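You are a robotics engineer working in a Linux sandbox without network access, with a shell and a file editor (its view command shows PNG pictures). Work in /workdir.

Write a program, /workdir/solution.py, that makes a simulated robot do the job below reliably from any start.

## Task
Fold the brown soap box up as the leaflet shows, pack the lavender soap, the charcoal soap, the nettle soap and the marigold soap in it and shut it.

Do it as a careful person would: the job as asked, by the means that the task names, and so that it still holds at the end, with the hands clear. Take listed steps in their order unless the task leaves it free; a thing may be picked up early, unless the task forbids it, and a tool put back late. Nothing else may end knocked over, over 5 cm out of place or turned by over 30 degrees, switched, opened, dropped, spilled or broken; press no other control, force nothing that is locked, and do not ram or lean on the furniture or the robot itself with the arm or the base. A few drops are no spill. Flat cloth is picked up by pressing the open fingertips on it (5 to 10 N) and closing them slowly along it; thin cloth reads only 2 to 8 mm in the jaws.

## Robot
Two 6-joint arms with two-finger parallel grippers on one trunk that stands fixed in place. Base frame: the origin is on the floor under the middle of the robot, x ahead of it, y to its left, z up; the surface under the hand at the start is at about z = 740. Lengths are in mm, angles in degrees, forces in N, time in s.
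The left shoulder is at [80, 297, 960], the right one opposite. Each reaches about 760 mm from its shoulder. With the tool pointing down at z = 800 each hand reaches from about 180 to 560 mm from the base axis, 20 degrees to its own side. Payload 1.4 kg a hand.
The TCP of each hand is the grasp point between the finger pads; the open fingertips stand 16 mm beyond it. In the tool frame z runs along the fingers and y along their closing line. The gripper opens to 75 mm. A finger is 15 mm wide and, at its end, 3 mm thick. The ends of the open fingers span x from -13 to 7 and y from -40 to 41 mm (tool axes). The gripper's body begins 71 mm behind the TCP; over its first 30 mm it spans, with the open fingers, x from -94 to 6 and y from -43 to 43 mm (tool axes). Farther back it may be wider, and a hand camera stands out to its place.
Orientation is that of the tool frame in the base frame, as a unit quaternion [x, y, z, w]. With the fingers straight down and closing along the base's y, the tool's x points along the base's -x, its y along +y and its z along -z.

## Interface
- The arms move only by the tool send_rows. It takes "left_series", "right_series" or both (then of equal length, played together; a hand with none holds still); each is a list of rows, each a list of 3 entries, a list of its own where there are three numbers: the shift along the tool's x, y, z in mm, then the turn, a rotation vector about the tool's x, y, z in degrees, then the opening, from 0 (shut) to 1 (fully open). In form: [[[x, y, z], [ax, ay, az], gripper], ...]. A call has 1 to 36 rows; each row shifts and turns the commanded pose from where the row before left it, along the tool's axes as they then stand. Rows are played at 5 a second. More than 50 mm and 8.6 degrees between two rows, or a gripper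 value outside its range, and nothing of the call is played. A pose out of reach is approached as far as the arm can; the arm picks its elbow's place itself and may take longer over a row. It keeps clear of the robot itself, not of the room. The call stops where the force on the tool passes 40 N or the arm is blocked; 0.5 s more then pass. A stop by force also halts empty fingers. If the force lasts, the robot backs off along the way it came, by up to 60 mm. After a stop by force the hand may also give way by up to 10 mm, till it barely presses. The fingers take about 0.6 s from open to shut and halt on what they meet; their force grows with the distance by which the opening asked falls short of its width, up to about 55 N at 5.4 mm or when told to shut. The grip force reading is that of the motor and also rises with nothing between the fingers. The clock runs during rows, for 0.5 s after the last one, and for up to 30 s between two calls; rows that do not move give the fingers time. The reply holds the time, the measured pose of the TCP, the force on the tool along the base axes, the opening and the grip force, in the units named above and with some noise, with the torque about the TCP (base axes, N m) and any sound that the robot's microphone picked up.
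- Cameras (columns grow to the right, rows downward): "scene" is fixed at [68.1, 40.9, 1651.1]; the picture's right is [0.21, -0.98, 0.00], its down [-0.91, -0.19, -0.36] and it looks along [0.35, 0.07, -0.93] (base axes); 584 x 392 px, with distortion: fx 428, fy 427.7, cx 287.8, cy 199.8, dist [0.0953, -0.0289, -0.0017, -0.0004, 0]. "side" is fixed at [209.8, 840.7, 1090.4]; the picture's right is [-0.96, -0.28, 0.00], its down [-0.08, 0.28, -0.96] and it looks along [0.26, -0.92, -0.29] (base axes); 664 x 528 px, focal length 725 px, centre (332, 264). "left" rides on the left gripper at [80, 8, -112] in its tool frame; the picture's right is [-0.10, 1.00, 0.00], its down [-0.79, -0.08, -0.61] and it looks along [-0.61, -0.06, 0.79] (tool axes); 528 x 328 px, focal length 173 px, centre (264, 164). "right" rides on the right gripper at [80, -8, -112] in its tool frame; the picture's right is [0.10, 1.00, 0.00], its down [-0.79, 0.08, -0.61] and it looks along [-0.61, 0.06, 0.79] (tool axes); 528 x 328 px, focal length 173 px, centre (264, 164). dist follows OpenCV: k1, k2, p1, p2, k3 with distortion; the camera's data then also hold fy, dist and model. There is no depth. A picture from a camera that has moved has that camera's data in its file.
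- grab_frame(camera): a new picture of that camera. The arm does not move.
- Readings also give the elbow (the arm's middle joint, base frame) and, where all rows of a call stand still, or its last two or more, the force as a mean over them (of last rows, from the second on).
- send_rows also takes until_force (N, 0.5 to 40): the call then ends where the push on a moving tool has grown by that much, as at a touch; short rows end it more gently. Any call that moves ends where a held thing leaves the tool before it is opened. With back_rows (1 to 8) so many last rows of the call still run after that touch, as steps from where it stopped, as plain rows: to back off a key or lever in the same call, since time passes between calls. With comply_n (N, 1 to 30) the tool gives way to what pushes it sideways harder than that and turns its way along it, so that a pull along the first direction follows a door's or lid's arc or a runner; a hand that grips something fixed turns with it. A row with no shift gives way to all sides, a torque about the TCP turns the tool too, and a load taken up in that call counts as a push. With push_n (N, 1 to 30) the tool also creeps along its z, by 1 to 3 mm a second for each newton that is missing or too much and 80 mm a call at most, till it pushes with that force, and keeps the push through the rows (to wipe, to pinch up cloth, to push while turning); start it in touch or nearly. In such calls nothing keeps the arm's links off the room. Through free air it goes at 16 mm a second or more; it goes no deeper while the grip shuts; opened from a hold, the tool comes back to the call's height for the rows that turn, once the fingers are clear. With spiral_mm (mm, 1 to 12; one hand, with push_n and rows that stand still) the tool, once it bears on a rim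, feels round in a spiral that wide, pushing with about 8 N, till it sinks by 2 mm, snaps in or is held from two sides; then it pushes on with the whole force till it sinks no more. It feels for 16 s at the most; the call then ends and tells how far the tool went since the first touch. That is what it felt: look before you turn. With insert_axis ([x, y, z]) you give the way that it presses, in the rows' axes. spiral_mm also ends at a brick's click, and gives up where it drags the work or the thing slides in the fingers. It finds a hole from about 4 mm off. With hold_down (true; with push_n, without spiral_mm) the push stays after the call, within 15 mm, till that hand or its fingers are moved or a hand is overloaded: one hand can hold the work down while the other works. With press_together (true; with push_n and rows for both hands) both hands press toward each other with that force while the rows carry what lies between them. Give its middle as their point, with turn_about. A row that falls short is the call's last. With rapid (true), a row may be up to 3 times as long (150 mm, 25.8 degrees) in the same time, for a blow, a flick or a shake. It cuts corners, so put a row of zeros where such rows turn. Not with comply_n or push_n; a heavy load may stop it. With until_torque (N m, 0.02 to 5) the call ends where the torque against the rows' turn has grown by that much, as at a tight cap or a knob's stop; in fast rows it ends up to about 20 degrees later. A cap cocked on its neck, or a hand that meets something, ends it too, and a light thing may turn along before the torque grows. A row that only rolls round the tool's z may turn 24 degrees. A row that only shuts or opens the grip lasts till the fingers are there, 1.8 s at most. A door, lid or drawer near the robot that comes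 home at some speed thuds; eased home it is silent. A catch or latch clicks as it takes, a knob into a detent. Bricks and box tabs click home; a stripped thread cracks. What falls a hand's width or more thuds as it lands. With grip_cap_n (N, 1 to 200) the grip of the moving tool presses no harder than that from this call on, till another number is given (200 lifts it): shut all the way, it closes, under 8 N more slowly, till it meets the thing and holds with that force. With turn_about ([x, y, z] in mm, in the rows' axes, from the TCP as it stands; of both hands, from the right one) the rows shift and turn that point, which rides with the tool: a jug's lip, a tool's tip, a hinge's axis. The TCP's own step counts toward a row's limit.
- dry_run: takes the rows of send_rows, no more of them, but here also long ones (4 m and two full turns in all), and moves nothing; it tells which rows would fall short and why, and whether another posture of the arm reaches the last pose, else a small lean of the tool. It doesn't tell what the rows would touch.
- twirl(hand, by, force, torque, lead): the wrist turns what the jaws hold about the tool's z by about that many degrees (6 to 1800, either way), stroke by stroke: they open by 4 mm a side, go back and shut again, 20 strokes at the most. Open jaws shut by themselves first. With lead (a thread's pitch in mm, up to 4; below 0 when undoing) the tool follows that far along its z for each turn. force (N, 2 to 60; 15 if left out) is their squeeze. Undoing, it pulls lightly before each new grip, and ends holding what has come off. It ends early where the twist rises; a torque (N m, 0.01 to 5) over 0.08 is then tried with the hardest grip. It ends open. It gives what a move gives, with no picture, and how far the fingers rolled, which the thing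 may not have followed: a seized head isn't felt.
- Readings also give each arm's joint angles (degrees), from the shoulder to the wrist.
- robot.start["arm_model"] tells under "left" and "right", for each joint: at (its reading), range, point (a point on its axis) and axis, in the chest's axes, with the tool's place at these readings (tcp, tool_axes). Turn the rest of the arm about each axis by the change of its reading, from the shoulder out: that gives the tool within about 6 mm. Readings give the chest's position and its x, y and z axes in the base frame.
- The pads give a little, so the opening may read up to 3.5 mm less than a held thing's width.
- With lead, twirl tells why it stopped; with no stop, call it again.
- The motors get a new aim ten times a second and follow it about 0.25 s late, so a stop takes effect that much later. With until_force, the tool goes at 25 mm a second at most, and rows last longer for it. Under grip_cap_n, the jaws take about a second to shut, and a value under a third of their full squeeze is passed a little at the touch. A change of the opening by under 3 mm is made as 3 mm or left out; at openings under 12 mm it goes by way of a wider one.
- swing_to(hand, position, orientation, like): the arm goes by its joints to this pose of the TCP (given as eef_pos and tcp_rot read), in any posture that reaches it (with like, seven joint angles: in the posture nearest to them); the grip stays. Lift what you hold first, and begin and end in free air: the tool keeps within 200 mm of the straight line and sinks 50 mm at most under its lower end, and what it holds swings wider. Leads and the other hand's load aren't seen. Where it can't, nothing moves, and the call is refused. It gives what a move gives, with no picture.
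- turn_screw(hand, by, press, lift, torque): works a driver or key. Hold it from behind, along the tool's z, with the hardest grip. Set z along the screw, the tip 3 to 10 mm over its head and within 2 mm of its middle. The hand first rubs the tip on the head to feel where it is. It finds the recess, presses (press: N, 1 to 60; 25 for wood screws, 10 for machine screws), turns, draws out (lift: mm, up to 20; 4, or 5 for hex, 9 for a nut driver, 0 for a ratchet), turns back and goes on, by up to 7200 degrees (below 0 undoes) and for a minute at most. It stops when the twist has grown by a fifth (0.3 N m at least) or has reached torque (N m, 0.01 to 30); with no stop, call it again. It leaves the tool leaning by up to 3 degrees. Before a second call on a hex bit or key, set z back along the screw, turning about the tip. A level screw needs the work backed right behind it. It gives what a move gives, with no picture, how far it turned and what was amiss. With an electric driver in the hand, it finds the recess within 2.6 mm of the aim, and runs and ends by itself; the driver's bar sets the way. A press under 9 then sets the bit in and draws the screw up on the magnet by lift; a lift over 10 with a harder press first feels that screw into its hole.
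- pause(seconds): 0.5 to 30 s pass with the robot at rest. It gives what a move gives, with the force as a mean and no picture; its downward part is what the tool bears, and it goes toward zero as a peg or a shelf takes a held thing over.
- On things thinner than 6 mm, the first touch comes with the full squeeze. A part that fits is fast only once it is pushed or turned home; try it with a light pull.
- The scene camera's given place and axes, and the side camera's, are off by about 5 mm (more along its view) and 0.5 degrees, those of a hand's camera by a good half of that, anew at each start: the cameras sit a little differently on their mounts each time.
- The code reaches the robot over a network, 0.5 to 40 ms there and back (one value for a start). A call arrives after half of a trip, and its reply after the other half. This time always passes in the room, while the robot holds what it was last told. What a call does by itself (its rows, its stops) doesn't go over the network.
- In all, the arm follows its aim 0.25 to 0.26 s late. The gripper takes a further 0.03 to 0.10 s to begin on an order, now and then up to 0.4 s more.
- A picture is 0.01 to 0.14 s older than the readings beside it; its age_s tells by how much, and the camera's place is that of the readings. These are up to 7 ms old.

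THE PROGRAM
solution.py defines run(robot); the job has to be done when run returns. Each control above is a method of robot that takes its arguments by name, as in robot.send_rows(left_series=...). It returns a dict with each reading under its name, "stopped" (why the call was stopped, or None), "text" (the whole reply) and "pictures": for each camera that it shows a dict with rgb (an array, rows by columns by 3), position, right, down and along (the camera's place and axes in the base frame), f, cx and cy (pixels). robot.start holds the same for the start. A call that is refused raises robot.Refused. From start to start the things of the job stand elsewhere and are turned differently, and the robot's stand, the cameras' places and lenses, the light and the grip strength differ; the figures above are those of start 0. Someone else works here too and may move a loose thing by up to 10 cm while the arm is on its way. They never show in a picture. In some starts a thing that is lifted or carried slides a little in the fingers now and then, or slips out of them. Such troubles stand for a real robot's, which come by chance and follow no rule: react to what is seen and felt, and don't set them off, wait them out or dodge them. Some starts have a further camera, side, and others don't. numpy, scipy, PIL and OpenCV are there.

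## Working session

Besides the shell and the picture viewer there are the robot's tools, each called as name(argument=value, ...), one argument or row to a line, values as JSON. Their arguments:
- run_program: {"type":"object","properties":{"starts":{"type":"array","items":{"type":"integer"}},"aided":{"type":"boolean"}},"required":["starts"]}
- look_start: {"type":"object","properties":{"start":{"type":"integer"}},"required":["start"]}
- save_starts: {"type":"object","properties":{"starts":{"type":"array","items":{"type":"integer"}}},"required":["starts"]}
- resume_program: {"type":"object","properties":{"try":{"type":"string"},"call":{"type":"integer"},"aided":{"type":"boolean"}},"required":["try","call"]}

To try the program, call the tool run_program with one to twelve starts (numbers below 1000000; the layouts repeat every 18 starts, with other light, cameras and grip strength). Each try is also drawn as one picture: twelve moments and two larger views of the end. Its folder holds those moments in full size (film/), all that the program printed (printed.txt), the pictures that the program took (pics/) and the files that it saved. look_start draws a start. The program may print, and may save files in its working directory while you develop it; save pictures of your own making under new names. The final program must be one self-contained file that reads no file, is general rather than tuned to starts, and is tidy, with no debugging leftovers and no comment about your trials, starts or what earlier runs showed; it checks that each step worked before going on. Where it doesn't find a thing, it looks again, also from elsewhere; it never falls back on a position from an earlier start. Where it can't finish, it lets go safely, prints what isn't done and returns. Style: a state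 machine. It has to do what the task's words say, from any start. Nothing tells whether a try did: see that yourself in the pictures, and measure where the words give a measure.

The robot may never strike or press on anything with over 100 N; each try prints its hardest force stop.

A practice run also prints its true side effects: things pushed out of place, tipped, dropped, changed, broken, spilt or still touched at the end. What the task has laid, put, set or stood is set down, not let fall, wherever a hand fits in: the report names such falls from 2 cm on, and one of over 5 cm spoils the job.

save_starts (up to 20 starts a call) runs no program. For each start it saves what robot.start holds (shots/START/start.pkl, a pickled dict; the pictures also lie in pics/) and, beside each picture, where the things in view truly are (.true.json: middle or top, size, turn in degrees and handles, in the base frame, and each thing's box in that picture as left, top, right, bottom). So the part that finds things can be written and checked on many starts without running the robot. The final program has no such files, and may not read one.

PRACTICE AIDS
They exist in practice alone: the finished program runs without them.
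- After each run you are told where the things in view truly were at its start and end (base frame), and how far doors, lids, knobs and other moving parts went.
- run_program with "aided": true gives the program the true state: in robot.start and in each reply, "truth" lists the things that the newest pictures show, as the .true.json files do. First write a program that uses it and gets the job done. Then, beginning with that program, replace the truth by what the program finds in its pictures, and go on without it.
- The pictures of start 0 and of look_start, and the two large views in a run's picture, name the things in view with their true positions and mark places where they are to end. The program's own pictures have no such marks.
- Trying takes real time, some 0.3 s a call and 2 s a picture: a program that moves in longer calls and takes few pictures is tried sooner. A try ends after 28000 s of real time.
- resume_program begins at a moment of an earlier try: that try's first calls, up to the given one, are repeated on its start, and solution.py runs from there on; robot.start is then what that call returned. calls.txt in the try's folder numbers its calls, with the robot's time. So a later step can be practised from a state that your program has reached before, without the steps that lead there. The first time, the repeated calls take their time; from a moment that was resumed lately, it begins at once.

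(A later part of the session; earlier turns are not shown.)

View /workdir/v/a.png

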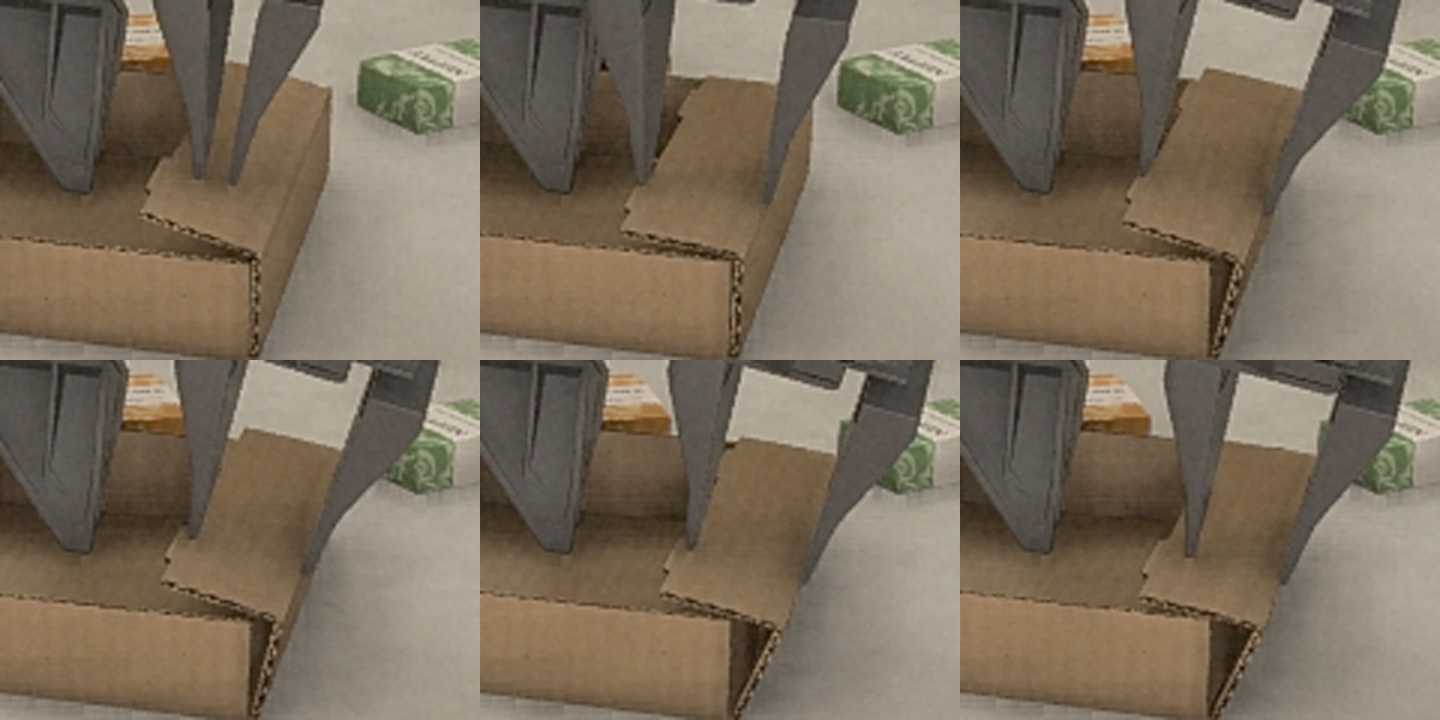

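```bash
cd /workdir; ls; cat e.py; wc -l src/*.py
```

```text
__pycache__
dev.py
e.py
lab.py
last.sh
mk.sh
mont.py
old
outs.sh
ov.py
pics
runs
shots
show.py
solution.py
src
start0
sub.py
tab.py
ts.py
tt.py
v
DEV.update(troubles=0, resume=[('073_start0',301),('073_start9',292),('073_start3',430)], verbose={'roll_front': lambda arm: ('right',) if arm.name=='left' else None}, stop='seating_front', below=70, visits=-1)
  119 src/a_geom.py
  161 src/b_arm.py
  110 src/c_view.py
  176 src/d_box.py
  111 src/d_soap.py
  185 src/d_track.py
  186 src/e_rig.py
  159 src/f_setup.py
  290 src/g_fold.py
  125 src/h_soap.py
  159 src/i_shut.py
  191 src/j_main.py
  170 src/y_dev.py
 2142 total
```

```bash
cd /workdir; cat src/a_geom.py src/b_arm.py
```

```text
import re

import cv2
import numpy as np
from scipy.ndimage import map_coordinates
from scipy.optimize import least_squares
from scipy.spatial.transform import Rotation

TABLE = 740.0
UP = np.array([0.0, 0.0, 1.0])


class Trouble(Exception):
    """A step did not work."""


# ---------------------------------------------------------------- geometry

def vec(*values):
    return np.array(values, float)


def sin(degrees):
    return np.sin(np.radians(degrees))


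def cos(degrees):
    return np.cos(np.radians(degrees))


def bearing(x, y):
    return np.degrees(np.arctan2(y, x))


def wrap(degrees, period=360.0):
    return (degrees + period / 2) % period - period / 2


def rot(degrees):
    """The matrix of a rotation vector."""
    return cv2.Rodrigues(np.radians(np.array(degrees, float)))[0]


def unrot(matrix):
    return Rotation.from_matrix(matrix).as_rotvec(degrees=True)


def yaw(degrees):
    return rot([0, 0, degrees])


def orient(heading, pitch=0.0, roll=0.0):
    """Tool pointing down, its slanted side (-x) toward the heading.

    The fingertips lead along the heading by pitch, and to its left by roll.
    """
    return yaw(heading) @ rot([0, -pitch, 0]) @ rot([roll, 0, 0]) @ np.diag([-1.0, 1.0, -1.0])


UPPER_ARM, FOREARM, WRIST = 264.0, vec(-60, 0, 245), 74.0
HAND = vec(44, 0, 166.3)
JOINT_LOW = vec(-148, -88, 20, -88, 2, -118)
JOINT_HIGH = vec(173, 118, 175, 88, 178, 118)
JOINT_STIFFNESS = vec(78, 78, 78, 11, 11, 11)  # N m per radian


def shoulder(side):
    """side is 1 for the left arm and -1 for the right one."""
    return vec(60, 300 * side, 960)


def chain(side, q):
    """The joints' places and axes, and the tool's rotation."""
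    R = yaw(-side * q[0])
    places, axes = [shoulder(side), shoulder(side) + R @ [20, 0, 0]], [-side * UP]
    for angle, link in zip(q[1:4], (UP * UPPER_ARM, FOREARM, UP * WRIST)):
        axes.append(R[:, 1])
        R = R @ rot([0, angle, 0])
        places.append(places[-1] + R @ link)
    axes.append(-side * R[:, 0])
    R = R @ rot([side * (90 - q[4]), 0, 0]) @ yaw(-side * q[5])
    return np.array(places + places[-1:]), np.array(axes + [-side * R[:, 2]]), R


def forward(side, q):
    """Joint angles to the pose of the TCP."""
    places, _, R = chain(side, q)
    return places[-1] + R @ HAND, R


def lead(side, q, point, force):
    """How far the soft joints' command must lead for a point of the tool to exert a force."""
    places, axes, R = chain(side, q)
    levers = (places[-1] + R @ (HAND + point) - places) / 1000
    return np.degrees((np.cross(levers, force) * axes).sum(1) / JOINT_STIFFNESS)


def inverse(side, p, R):
    """Joint angles for a pose of the TCP; the elbow is straight where it is too far."""
    w = p - R @ HAND - shoulder(side)
    swing = bearing(w[0], w[1])
    Q = yaw(-swing) @ R
    z = Q[:, 2]
    dip = bearing(z[0], -z[2])
    out, up = np.hypot(w[0], w[1]) - 20 - WRIST * cos(dip), w[2] + WRIST * sin(dip)
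    a, b = UPPER_ARM, np.linalg.norm(FOREARM)
    c = np.clip(np.hypot(out, up), 30, a + b - 1e-6)
    q2 = 90 - bearing(out, up) - np.degrees(np.arccos((a * a + c * c - b * b) / (2 * a * c)))
    q3 = 180 - np.degrees(np.arccos((a * a + b * b - c * c) / (2 * a * b))) + bearing(FOREARM[2], -FOREARM[0])
    x = vec(-sin(dip), 0, -cos(dip))
    spin = bearing(Q[:, 0] @ x, Q[:, 0] @ np.cross(z, x))
    lean = np.degrees(np.arcsin(np.clip(z[1], -1, 1)))
    return vec(-side * swing, q2, q3, dip + 90 - q2 - q3, 90 + side * lean, -side * spin)


def slack(q):
    """Degrees left to the nearest joint stop."""
    return min((q - JOINT_LOW).min(), (JOINT_HIGH - q).min())


# ---------------------------------------------------------------- arms

OPENING = 75.0
TIP = 16.0
ELBOW_BEND = 50.0  # with a straighter elbow the force readings are poor
SHELF = 148.0  # x of the robot's own front
HAND_HULL = np.array([(0, 41, 16), (0, -41, 16), (6, 62, -60), (6, -62, -60), (-94, 43, -71), (-94, -43, -71),
                      (100, 0, -112)], float)


class Aim:
    """A waypoint: where a point of the tool is to be, how the tool is turned, and what it exerts there."""

    def __init__(self, place, R, gap=None, point=(0, 0, TIP), force=(0, 0, 0)):
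        self.place, self.R, self.gap = np.array(place, float), R, gap
        self.point, self.force = np.array(point, float), np.array(force, float)
        self.trim = np.zeros(6)

    @property
    def tcp(self):
        return self.place - self.R @ self.point

    def toward(self, other, t):
        here = self.tcp + self.R @ other.point
        aim = Aim(here + (other.place - here) * t, self.R @ rot(unrot(self.R.T @ other.R) * t), other.gap,
                  other.point, self.force + (other.force - self.force) * t)
        return aim.trimmed(self.trim + (other.trim - self.trim) * t)

    def trimmed(self, trim):
        """The same waypoint with the joints' commands offset."""
        aim = Aim(self.place, self.R, self.gap, self.point, self.force)
        aim.trim = trim
        return aim

    def shifted(self, by, gap=None, force=(0, 0, 0)):
        return Aim(self.place + by, self.R, gap, self.point, force)


class Arm:
    """One arm. Poses are true ones: the errors of the readings are taken out."""

    def __init__(self, name, reply):
        self.name = name
        self.side = 1 if name == "left" else -1
        self.joint_error = np.zeros(6)
        self.base_error = np.zeros(3)
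        self.read(reply)
        self.gap = OPENING
        self.sent = self.motor_pose
        self.aim = Aim(*self.pose, point=(0, 0, 0))
        picture = reply["pictures"][name]
        p, R = self.motor_pose
        self.eye = R.T @ (np.array(picture["position"]) - p), R.T @ camera_axes(picture)
        self.eye_shift = np.zeros(3)
        self.eye_turn = np.zeros(3)

    def read(self, reply):
        self.motor_pose = (np.array(reply[self.name + "_eef_pos"], float),
                           Rotation.from_quat(reply[self.name + "_tcp_rot"]).as_matrix())
        self.width = reply[self.name + "_width"]
        self.force = np.array(reply[self.name + "_force"], float)

    def true(self, motor_pose):
        p, R = forward(self.side, inverse(self.side, *motor_pose) + self.joint_error)
        return p + self.base_error, R

    def joints(self, p, R):
        return inverse(self.side, p - self.base_error, R) - self.joint_error

    @property
    def pose(self):
        return self.true(self.motor_pose)

    def target(self, aim):
        """Joint angles for a waypoint; far from the shoulder the tool leans, as little as will do."""
        out = aim.place - shoulder(self.side)
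        axis = np.cross(out, UP) / np.hypot(out[0], out[1])

        def leaning(lean):
            R = rot(axis * lean) @ aim.R
            q = self.joints(aim.place - R @ aim.point, R)
            return q, q[3] < JOINT_HIGH[3] - 7 and q[2] > ELBOW_BEND

        low = next((lean for lean in range(0, 70, 4) if leaning(lean)[1]), 70) - 4
        if low < 0:
            return leaning(0)[0]
        for step in (2, 1, 0.5, 0.25, 0.125):
            low += step * (not leaning(low + step)[1])
        return leaning(low + 0.125)[0]

    def command(self, aim):
        q = self.target(aim)
        return q + lead(self.side, q, aim.point, aim.force) + aim.trim

    def point(self, on_tool):
        p, R = self.pose
        return p + R @ on_tool

    def corrected(self, limit):
        """The trim that takes up what the arm lags behind its aim, worth a push of limit N at the most."""
        aim = self.aim
        trim = aim.trim + self.target(aim) - inverse(self.side, *self.motor_pose)
        return trim * min(1.0, limit / (np.abs(trim / vec(0.4, 0.4, 0.3, 1.3, 1.0, 0.5)).max() + 1e-9))

    def miss(self):
        return np.linalg.norm(self.point(self.aim.point) - self.aim.place)

    def clear(self, q):
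        """Whether the hand keeps off the robot's own front with these joint angles."""
        p, R = forward(self.side, q)
        hull = p + HAND_HULL @ R.T
        return ((hull[:, 0] > SHELF + 27) | (hull[:, 2] > 852)).all()

    def stride(self, joints, step, turn):
        """The number of rows that a run of joint angles needs."""
        poses = [forward(self.side, q) for q in joints]
        load = max(max(np.linalg.norm(b[0] - a[0]) / step, np.linalg.norm(unrot(a[1].T @ b[1])) / turn)
                   for a, b in zip(poses, poses[1:]))
        return max(1, int(np.ceil(load * (len(poses) - 1))))

    def rows(self, way, step=40.0, turn=8.0):
        """Rows along straight lines through the waypoints."""
        rows, gap = [], self.gap
        for aim in way:
            gap = gap if aim.gap is None else aim.gap
            count = self.stride([self.command(self.aim.toward(aim, t)) for t in np.linspace(0, 1, 5)], step, turn)
            rows += [(self.command(self.aim.toward(aim, t)), gap) for t in np.arange(1, count + 1) / count]
            self.aim = aim
        return rows

    def swing_rows(self, way):
        """Rows through the waypoints that move the joints evenly, for free air."""
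        rows, q, gap = [], inverse(self.side, *self.sent), self.gap
        for aim in way:
            gap = gap if aim.gap is None else aim.gap
            end = np.clip(self.command(aim), JOINT_LOW + 1, JOINT_HIGH - 1)
            count = self.stride(np.linspace(q, end, 7), 45, 8)
            rows += [(joints, gap) for joints in np.linspace(q, end, count + 1)[1:]]
            q, self.aim = end, aim
        return rows

    def series(self, rows):
        """The rows as send_rows takes them; the arm notes them as sent."""
        series = []
        for q, self.gap in rows:
            p, R = forward(self.side, np.clip(q, JOINT_LOW + 0.5, JOINT_HIGH - 0.5))
            p0, R0 = self.sent
            shift, spin = R0.T @ (p - p0), unrot(R0.T @ R)
            shift *= min(1.0, 49.5 / (np.linalg.norm(shift) + 1e-9))
            spin *= min(1.0, 8.5 / (np.linalg.norm(spin) + 1e-9))
            series.append([shift.tolist(), spin.tolist(), float(np.clip(self.gap / OPENING, 0, 1))])
            self.sent = p0 + R0 @ shift, R0 @ rot(spin)
        return series

    def camera(self, picture):
        """True place and axes of the hand camera for one of its pictures."""
        R = camera_axes(picture) @ self.eye[1].T
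        p, R = self.true((np.array(picture["position"]) - R @ self.eye[0], R))
        return p + R @ (self.eye[0] + self.eye_shift), R @ rot(self.eye_turn) @ self.eye[1]
```

```bash
cd /workdir; cat src/e_rig.py src/f_setup.py
```

```text
# ---------------------------------------------------------------- the robot

class Rig:
    """Both arms, the cameras and what is known about the table."""

    def __init__(self, robot):
        self.robot = robot
        self.left, self.right = self.arms = [Arm(name, robot.start) for name in ("left", "right")]
        self.reply = robot.start
        self.clicks = 0
        self.laden = None  # the arm that holds a soap
        self.box = None
        self.unsure = {}  # the folds that have been worked on since the last look, with their ranges
        self.scene = None  # where the fixed camera truly is
        self.edge = None  # x of the table's near edge
        self.room = None  # the range of x that the flat blank may take up
        self.lane = None  # y of the line that the box is worked on
        self.soaps = {}

    def other(self, arm):
        return self.right if arm is self.left else self.left

    def nearer(self, y):
        return self.left if y > 0 else self.right

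    def take(self, reply):
        self.reply = reply
        self.clicks += sum(line.count("click") for line in reply["text"].split("\n") if line.startswith("heard"))
        for arm in self.arms:
            arm.read(reply)

    def send(self, series, options):
        """One call. Card that springs out of the fingers is no trouble: then it gives the row that it stopped in."""
        self.take(self.robot.send_rows(**{arm.name + "_series": rows for arm, rows in series.items()}, **options))
        stopped = self.reply["stopped"]
        if stopped and "left the tool" in stopped and not self.laden:
            for arm in self.arms:
                arm.sent = arm.motor_pose
            return int(re.search(r"\d+", stopped)[0])
        if stopped or "out of reach" in self.reply["text"]:
            raise Trouble(stopped or "a pose is out of reach")
        return 0

    def play(self, plans, again=3, **options):
        """Plays rows for one arm or both; it is trouble if they do not all run."""
        count = max(len(rows) for rows in plans.values())
        plans = {arm: rows + rows[-1:] * (count - len(rows)) for arm, rows in plans.items()}
        for first in range(0, count, 36):
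            row = self.send({arm: arm.series(rows[first:first + 36]) for arm, rows in plans.items()}, options)
            if row and not again:
                raise Trouble("the card keeps slipping")
            if row:
                left = {arm: plans[arm][first + row - 1:] if arm in plans else arm.rows([arm.aim]) for arm in self.arms}
                return self.play({arm: rows[:1] * 2 + rows for arm, rows in left.items()}, again - 1, **options)

    def move(self, arm, *way, step=20.0, turn=8.0, **options):
        self.play({arm: arm.rows(way, step, turn)}, **options)

    def together(self, way, step=20.0):
        """Moves both arms through the waypoints that way(arm) gives."""
        self.play({arm: arm.rows(way(arm), step) for arm in self.arms})

    def trace(self, ways, limit, step=15.0):
        """Goes through waypoints one call each, leaning on the soft joints by up to limit N."""
        for aims in zip(*ways.values()):
            self.play({arm: arm.rows([aim.trimmed(arm.corrected(limit))], step) for arm, aim in zip(ways, aims)})

    def settle(self, *arms, within=2.0):
        """Takes up what the arms fall short of their aims in free air."""
        for _ in range(3):
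            ways = {arm: [arm.aim] for arm in arms if arm.miss() > within}
            if ways:
                self.trace(ways, 4.0)

    def grip(self, gap, *arms, **options):
        """Opens or shuts the fingers and waits for them."""
        for arm in arms:
            arm.gap = gap
        if self.send(dict.fromkeys(arms, [[[0, 0, 0], [0, 0, 0], gap / OPENING]] * 2), options):
            self.play({arm: arm.rows([arm.aim]) * 3 for arm in self.arms})

    def pinch(self, *arms, **options):
        """Shuts the fingers on card."""
        self.grip(0, *arms, **options)
        if not all(0.7 < arm.width < 14 for arm in arms):
            raise Trouble("no card between the fingers")

    def swing(self, ways):
        self.play({arm: arm.swing_rows(way) for arm, way in ways.items()})

    def rest(self, seconds=0.5):
        self.take(self.robot.pause(seconds=seconds))

    def lift(self, *arms, height=130.0):
        """Eases off, rises straight up over the walls, and goes on up away from the other hand."""
        def way(arm):
            z = arm.aim.place[2] - TABLE
            rises = (0, 0), (0, 10), (0, max(20, 58 - z)), (35 * arm.side, max(30, height - z))
            return [arm.aim.shifted(vec(0, aside, rise)) for aside, rise in rises]

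        self.play({arm: arm.rows(way(arm), 25) for arm in arms})

    def aside(self, arm):
        return Aim((290, 330 * arm.side, 915), orient(0, 10), OPENING)

    def park(self, *arms):
        self.swing({arm: [self.aside(arm)] for arm in arms or self.arms})

    def nudge(self, steps, gaps, **options):
        """Shifts hands in the base frame from wherever their commands are, whatever comes of it."""
        series = {arm.name + "_series": [[(arm.motor_pose[1].T @ step).tolist(), [0, 0, 0], gaps[arm] / OPENING]
                                         for step in steps[arm]] for arm in steps}
        self.take(self.robot.send_rows(**series, **options))

    def let_go(self):
        """From wherever the hands are: opens them, gets them up and brings their commands back in step."""
        def height(arm):
            return arm.point(vec(0, 0, TIP))[2] - TABLE

        arm, self.laden = self.laden, None
        if arm and arm.width > 20:
            self.nudge({arm: [-5 * UP] * int(np.clip(height(arm) / 5 - 1, 1, 30))}, {arm: 0}, until_force=7)
        gaps = {arm: min(OPENING, arm.width + 14 * (arm.width > 0.7)) for arm in self.arms}
        self.nudge(dict.fromkeys(self.arms, [0 * UP] * 2), gaps, grip_cap_n=200)
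        for attempt in range(10):
            low = sorted((arm for arm in self.arms if height(arm) < 120), key=height, reverse=True)
            if not low:
                break
            movers = low[attempt // 3 % len(low):][:1] if attempt % 3 == 0 or attempt == 1 else self.arms
            gaps.update({arm: OPENING for arm in movers if attempt and gaps[arm] > 1})
            self.nudge({arm: [vec(0, arm.side * (2 if height(arm) < 48 else 12), 14 * (height(arm) < 170))] * 4
                        for arm in movers}, gaps)
        else:
            raise Trouble("a hand does not come free")
        for arm in sorted(self.arms, key=lambda arm: -arm.side * arm.pose[0][1]):
            aim = self.aside(arm)
            p, R = forward(arm.side, arm.command(aim))
            self.take(self.robot.swing_to(hand=arm.name, position=p.tolist(),
                                          orientation=Rotation.from_matrix(R).as_quat().tolist()))
            if self.reply["stopped"]:
                raise Trouble(self.reply["stopped"])
            arm.sent, arm.aim, arm.gap = (p, R), aim, gaps[arm]

    def picture(self, name):
        return self.robot.grab_frame(camera=name)["pictures"][name]

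    def look(self, arm):
        picture = self.picture(arm.name)
        return View(picture, arm.camera(picture))

    def overview(self):
        return View(self.picture("scene"), self.scene)

    def on_box(self, place, heading=0.0, pitch=0.0, roll=0.0, gap=None, point=(0, 0, TIP), force=(0, 0, 0)):
        """A waypoint given in the box frame."""
        box = self.box
        return Aim(box.at(place), orient(box.heading + heading, pitch, roll), gap, point, yaw(box.heading) @ force)

    def on_panel(self, name, folds, place, R, gap=None, force=(0, 0, 0)):
        """A waypoint given on a panel as it lies in the flat blank, with the box folded so."""
        turn, shift = self.box.frames(folds)[name]
        return Aim(turn @ place + shift, turn @ R, gap, force=yaw(self.box.heading) @ force)

    def fingertip(self, arm):
        """Where the middle between the fingertips is in the box frame."""
        return self.box.local(arm.point(vec(0, 0, TIP)))

    def lookout(self, arm):
        box = self.box
        place = np.clip(box.x, 320, 430), np.clip(box.y, -90, 90) + 125 * arm.side, TABLE + 140
        return Aim(place, orient(-85 * arm.side, 28), OPENING)

    def inspect(self):
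        """Looks at the box from both sides and learns its place and folds anew."""
        for _ in range(2):
            before = self.box.pose
            self.swing({arm: [self.lookout(arm)] for arm in self.arms})
            self.rest()
            views = [self.look(arm) for arm in self.arms]
            self.park()
            track(self.box, views + [self.overview()], self.unsure)
            if np.linalg.norm(self.box.pose - before) < 60:
                break
        self.unsure = {}


# ---------------------------------------------------------------- making ready

CELL = 5.0
XS, YS = np.arange(100, 800, CELL), np.arange(-520, 521, CELL)
SKEW = 11.5  # a blank that lies more askew is turned before it is folded


def survey(rig):
    """Finds the blank, and looks at it from several sides to learn the arms' errors."""
    rig.park()
    rig.scene = None
    scene = rig.overview()
    score, box = find_blank([scene])
    if score < 0.5:
        score, box = find_blank([scene] + [rig.look(arm) for arm in rig.arms])
    if score < 0.4:
        raise Trouble("the blank is not to be seen")
    rig.box = box
    middle = box.at([20, 0, 0])
    sightings = []
    for arm in rig.arms:
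        aims = [Aim((np.clip(middle[0] + x, 340, 430), middle[1] * 0.7 + y * arm.side, TABLE + z),
                    orient(-heading * arm.side, pitch, -roll * arm.side), OPENING, (0, 0, 0))
                for x, y, z, heading, pitch, roll in ((0, 90, 170, 0, 15, 10), (30, 70, 110, 0, 20, 28),
                                                      (0, 20, 110, 35, 5, -15), (-30, 110, 130, 50, 0, 0),
                                                      (-20, 60, 120, 90, 12, 0))]
        pictures = []
        for aim in aims + [rig.lookout(arm)]:
            rig.swing({arm: [aim]})
            rig.rest()
            pictures.append(rig.picture(arm.name))
        rig.park(arm)
        arm.eye_shift = find_eye_shift(arm, pictures)
        for picture in pictures:
            view = View(picture, arm.camera(picture))
            if place_camera(view, box, rough=True):
                sightings.append((arm, picture, (box.local(view.position), yaw(-box.heading) @ view.axes)))
    if min(sum(seer is arm for seer, _, _ in sightings) for arm in rig.arms) < 3:
        raise Trouble("the hand cameras did not make out the blank")
    if calibrate(rig.arms, box, sightings) > 2.5:
        raise Trouble("the pictures of the blank do not agree")
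    scene = rig.overview()
    if place_camera(scene, box, rough=False):
        rig.scene = scene.position, scene.axes
    covered = np.maximum(bare_table(scene), scene.plan(scene.cardness(), XS, YS, TABLE) > 0.5)
    rig.edge = XS[np.flatnonzero((covered[:, abs(YS) < 280].mean(1) < 0.4) & (XS < box.x)).max(initial=0)]
    near = max(SHELF, rig.edge - 40)
    rig.room = near, max(box.outline()[:, 0].max() - 3, near + 455)


def bare_table(view):
    bare = (abs(view.warm) < 0.14) & (abs(view.green) < 0.07) & (view.grey > 0.5)
    return view.plan(bare, XS, YS, TABLE) > 0.5


def stations(rig):
    """x of the box for its back ears, for its front, and for packing and shutting."""
    return min(360, rig.room[1] - BLANK[:, 0].max()), max(395, rig.edge + 178), max(345, rig.edge + 85)


def turning_route(rig, lane):
    """Poses that turn the flat blank lengthwise within the room that there is."""
    box, x, route = rig.box, rig.box.x, []
    for t in np.linspace(0, 1, int(abs(box.heading) / 5) + 2)[1:]:
        ahead = Box(0, 0, box.heading * (1 - t)).outline()[:, 0]
        x = max(min(x, rig.room[1] - ahead.max()), rig.room[0] - ahead.min())
        route.append(Box(x, box.y + (lane - box.y) * t, box.heading * (1 - t)))
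    return route


def raster(polygons):
    image = np.zeros((len(XS), len(YS)), np.uint8)
    for polygon in polygons:
        cells = (polygon[:, 1::-1] - [YS[0], XS[0]]) / CELL
        cv2.fillPoly(image, [np.int32(cells * 16)], 1, shift=4)
    return image > 0


def needed_table(rig, lane):
    """The part of the table that the box and the hands will sweep."""
    def patch(box, u0, u1, v):
        return box.at([(u0, -v, 0), (u0, v, 0), (u1, v, 0), (u1, -v, 0)])

    flat = [rig.box] + (turning_route(rig, lane) if abs(rig.box.heading) > SKEW else [])
    start, places = flat[-1], [Box(x, lane, 0) for x in stations(rig)]
    way = [Box(*(start.pose + (places[0].pose - start.pose) * t)) for t in np.linspace(0, 1, 6)]
    return raster([patch(box, -168, 290, 138) for box in flat[1:]] + [patch(start, -55, 65, 172)]
                  + [patch(box, -168, 290, 128) for box in way + places]
                  + [patch(box, -130, 125, 145) for box in places] + [patch(places[2], 130, 280, 175)])


def in_the_way(rig, lane):
    needed = needed_table(rig, lane)
    return [soap for soap in rig.soaps.values() if (needed & raster([soap.outline()])).any()]


def choose_lane(rig):
    return min(np.arange(-70, 71, 10.0), key=lambda y: abs(y) / 45 + len(in_the_way(rig, y)) + abs(y - rig.box.y) / 300)


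def free_spots(rig, soap):
    """Places on the soap's side of the lane to set it down lengthwise, the handiest first."""
    def roomy(taken, length, width):
        return cv2.dilate(np.uint8(taken), np.ones((int(length / CELL) | 1, int(width / CELL) | 1), np.uint8)) == 0

    own = ~roomy(raster([soap.outline()]), 40, 40)
    others = raster([other.outline() for other in rig.soaps.values() if other.name != soap.name])
    clutter = cv2.medianBlur(np.uint8(~bare_table(rig.overview())), 3) > 0
    free = roomy(clutter & ~own | others, 100, 100) & roomy(needed_table(rig, rig.lane), 86, 64)
    spots = [(XS[i], YS[j]) for i, j in np.argwhere(free)
             if 250 < XS[i] < rig.room[1] - 30 and (YS[j] - rig.lane) * (soap.y - rig.lane) > 0]
    return sorted(spots, key=lambda p: np.hypot(p[0] - soap.x, p[1] - soap.y) + abs(p[0] - 390) / 2)


def turn_blank(rig):
    """Drags the flat blank round by up to 30 degrees under a fingertip of each hand."""
    box, route = rig.box, turning_route(rig, rig.lane)[:6]
    spots = np.array([(u, v * side, CARD) for u, v in ((-139, 65), (-92, 110), (92, 110), (190, 101), (266, 55))
                      for side in (1, -1)])
    places = route[len(route) // 2].at(spots)
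    spots = {arm: spots[np.argmax(np.minimum(arm.side * places[:, 1], 200) - 0.7 * abs(places[:, 0] - 400))]
             for arm in rig.arms}

    def aim(arm, pose, height=0, force=(0, 0, 0)):
        return Aim(pose.at(spots[arm]) + height * UP, orient(-45 * arm.side, 12), 0, force=force)

    def dragging(arm, start, end):
        way = end.at(spots[arm]) - start.at(spots[arm])
        return aim(arm, end, 0, 4 * way / max(np.linalg.norm(way), 5) - 7 * UP)

    rig.swing({arm: [aim(arm, box, 60)] for arm in rig.arms})
    rig.together(lambda arm: [aim(arm, box, 12)])
    rig.settle(*rig.arms)
    rig.together(lambda arm: [aim(arm, box, 0, -7 * UP)], 8)
    rig.trace({arm: [dragging(arm, *step) for step in zip([box] + route, route)] for arm in rig.arms}, 4)
    rig.together(lambda arm: [aim(arm, route[-1], 0, -7 * UP)])
    box.x, box.y, box.heading = route[-1].pose
    rig.lift(*rig.arms)


def shift_box(rig, x):
    """Takes the box by a side wall and slides it to its lane, square to the robot."""
    box = rig.box
    arm = rig.nearer(box.y + rig.lane)

    def aim(gap, z=16):
        return rig.on_box((0, arm.side * SIDE_V, z), gap=gap)

    rig.swing({arm: [aim(40, 75)]})
    rig.move(arm, aim(40))
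    rig.settle(arm)
    rig.pinch(arm)
    box.x, box.y, box.heading = x, rig.lane, 0.0
    rig.move(arm, aim(0), step=15, turn=4)
    rig.settle(arm, within=1.5)
    rig.grip(26, arm)
    rig.lift(arm)
```

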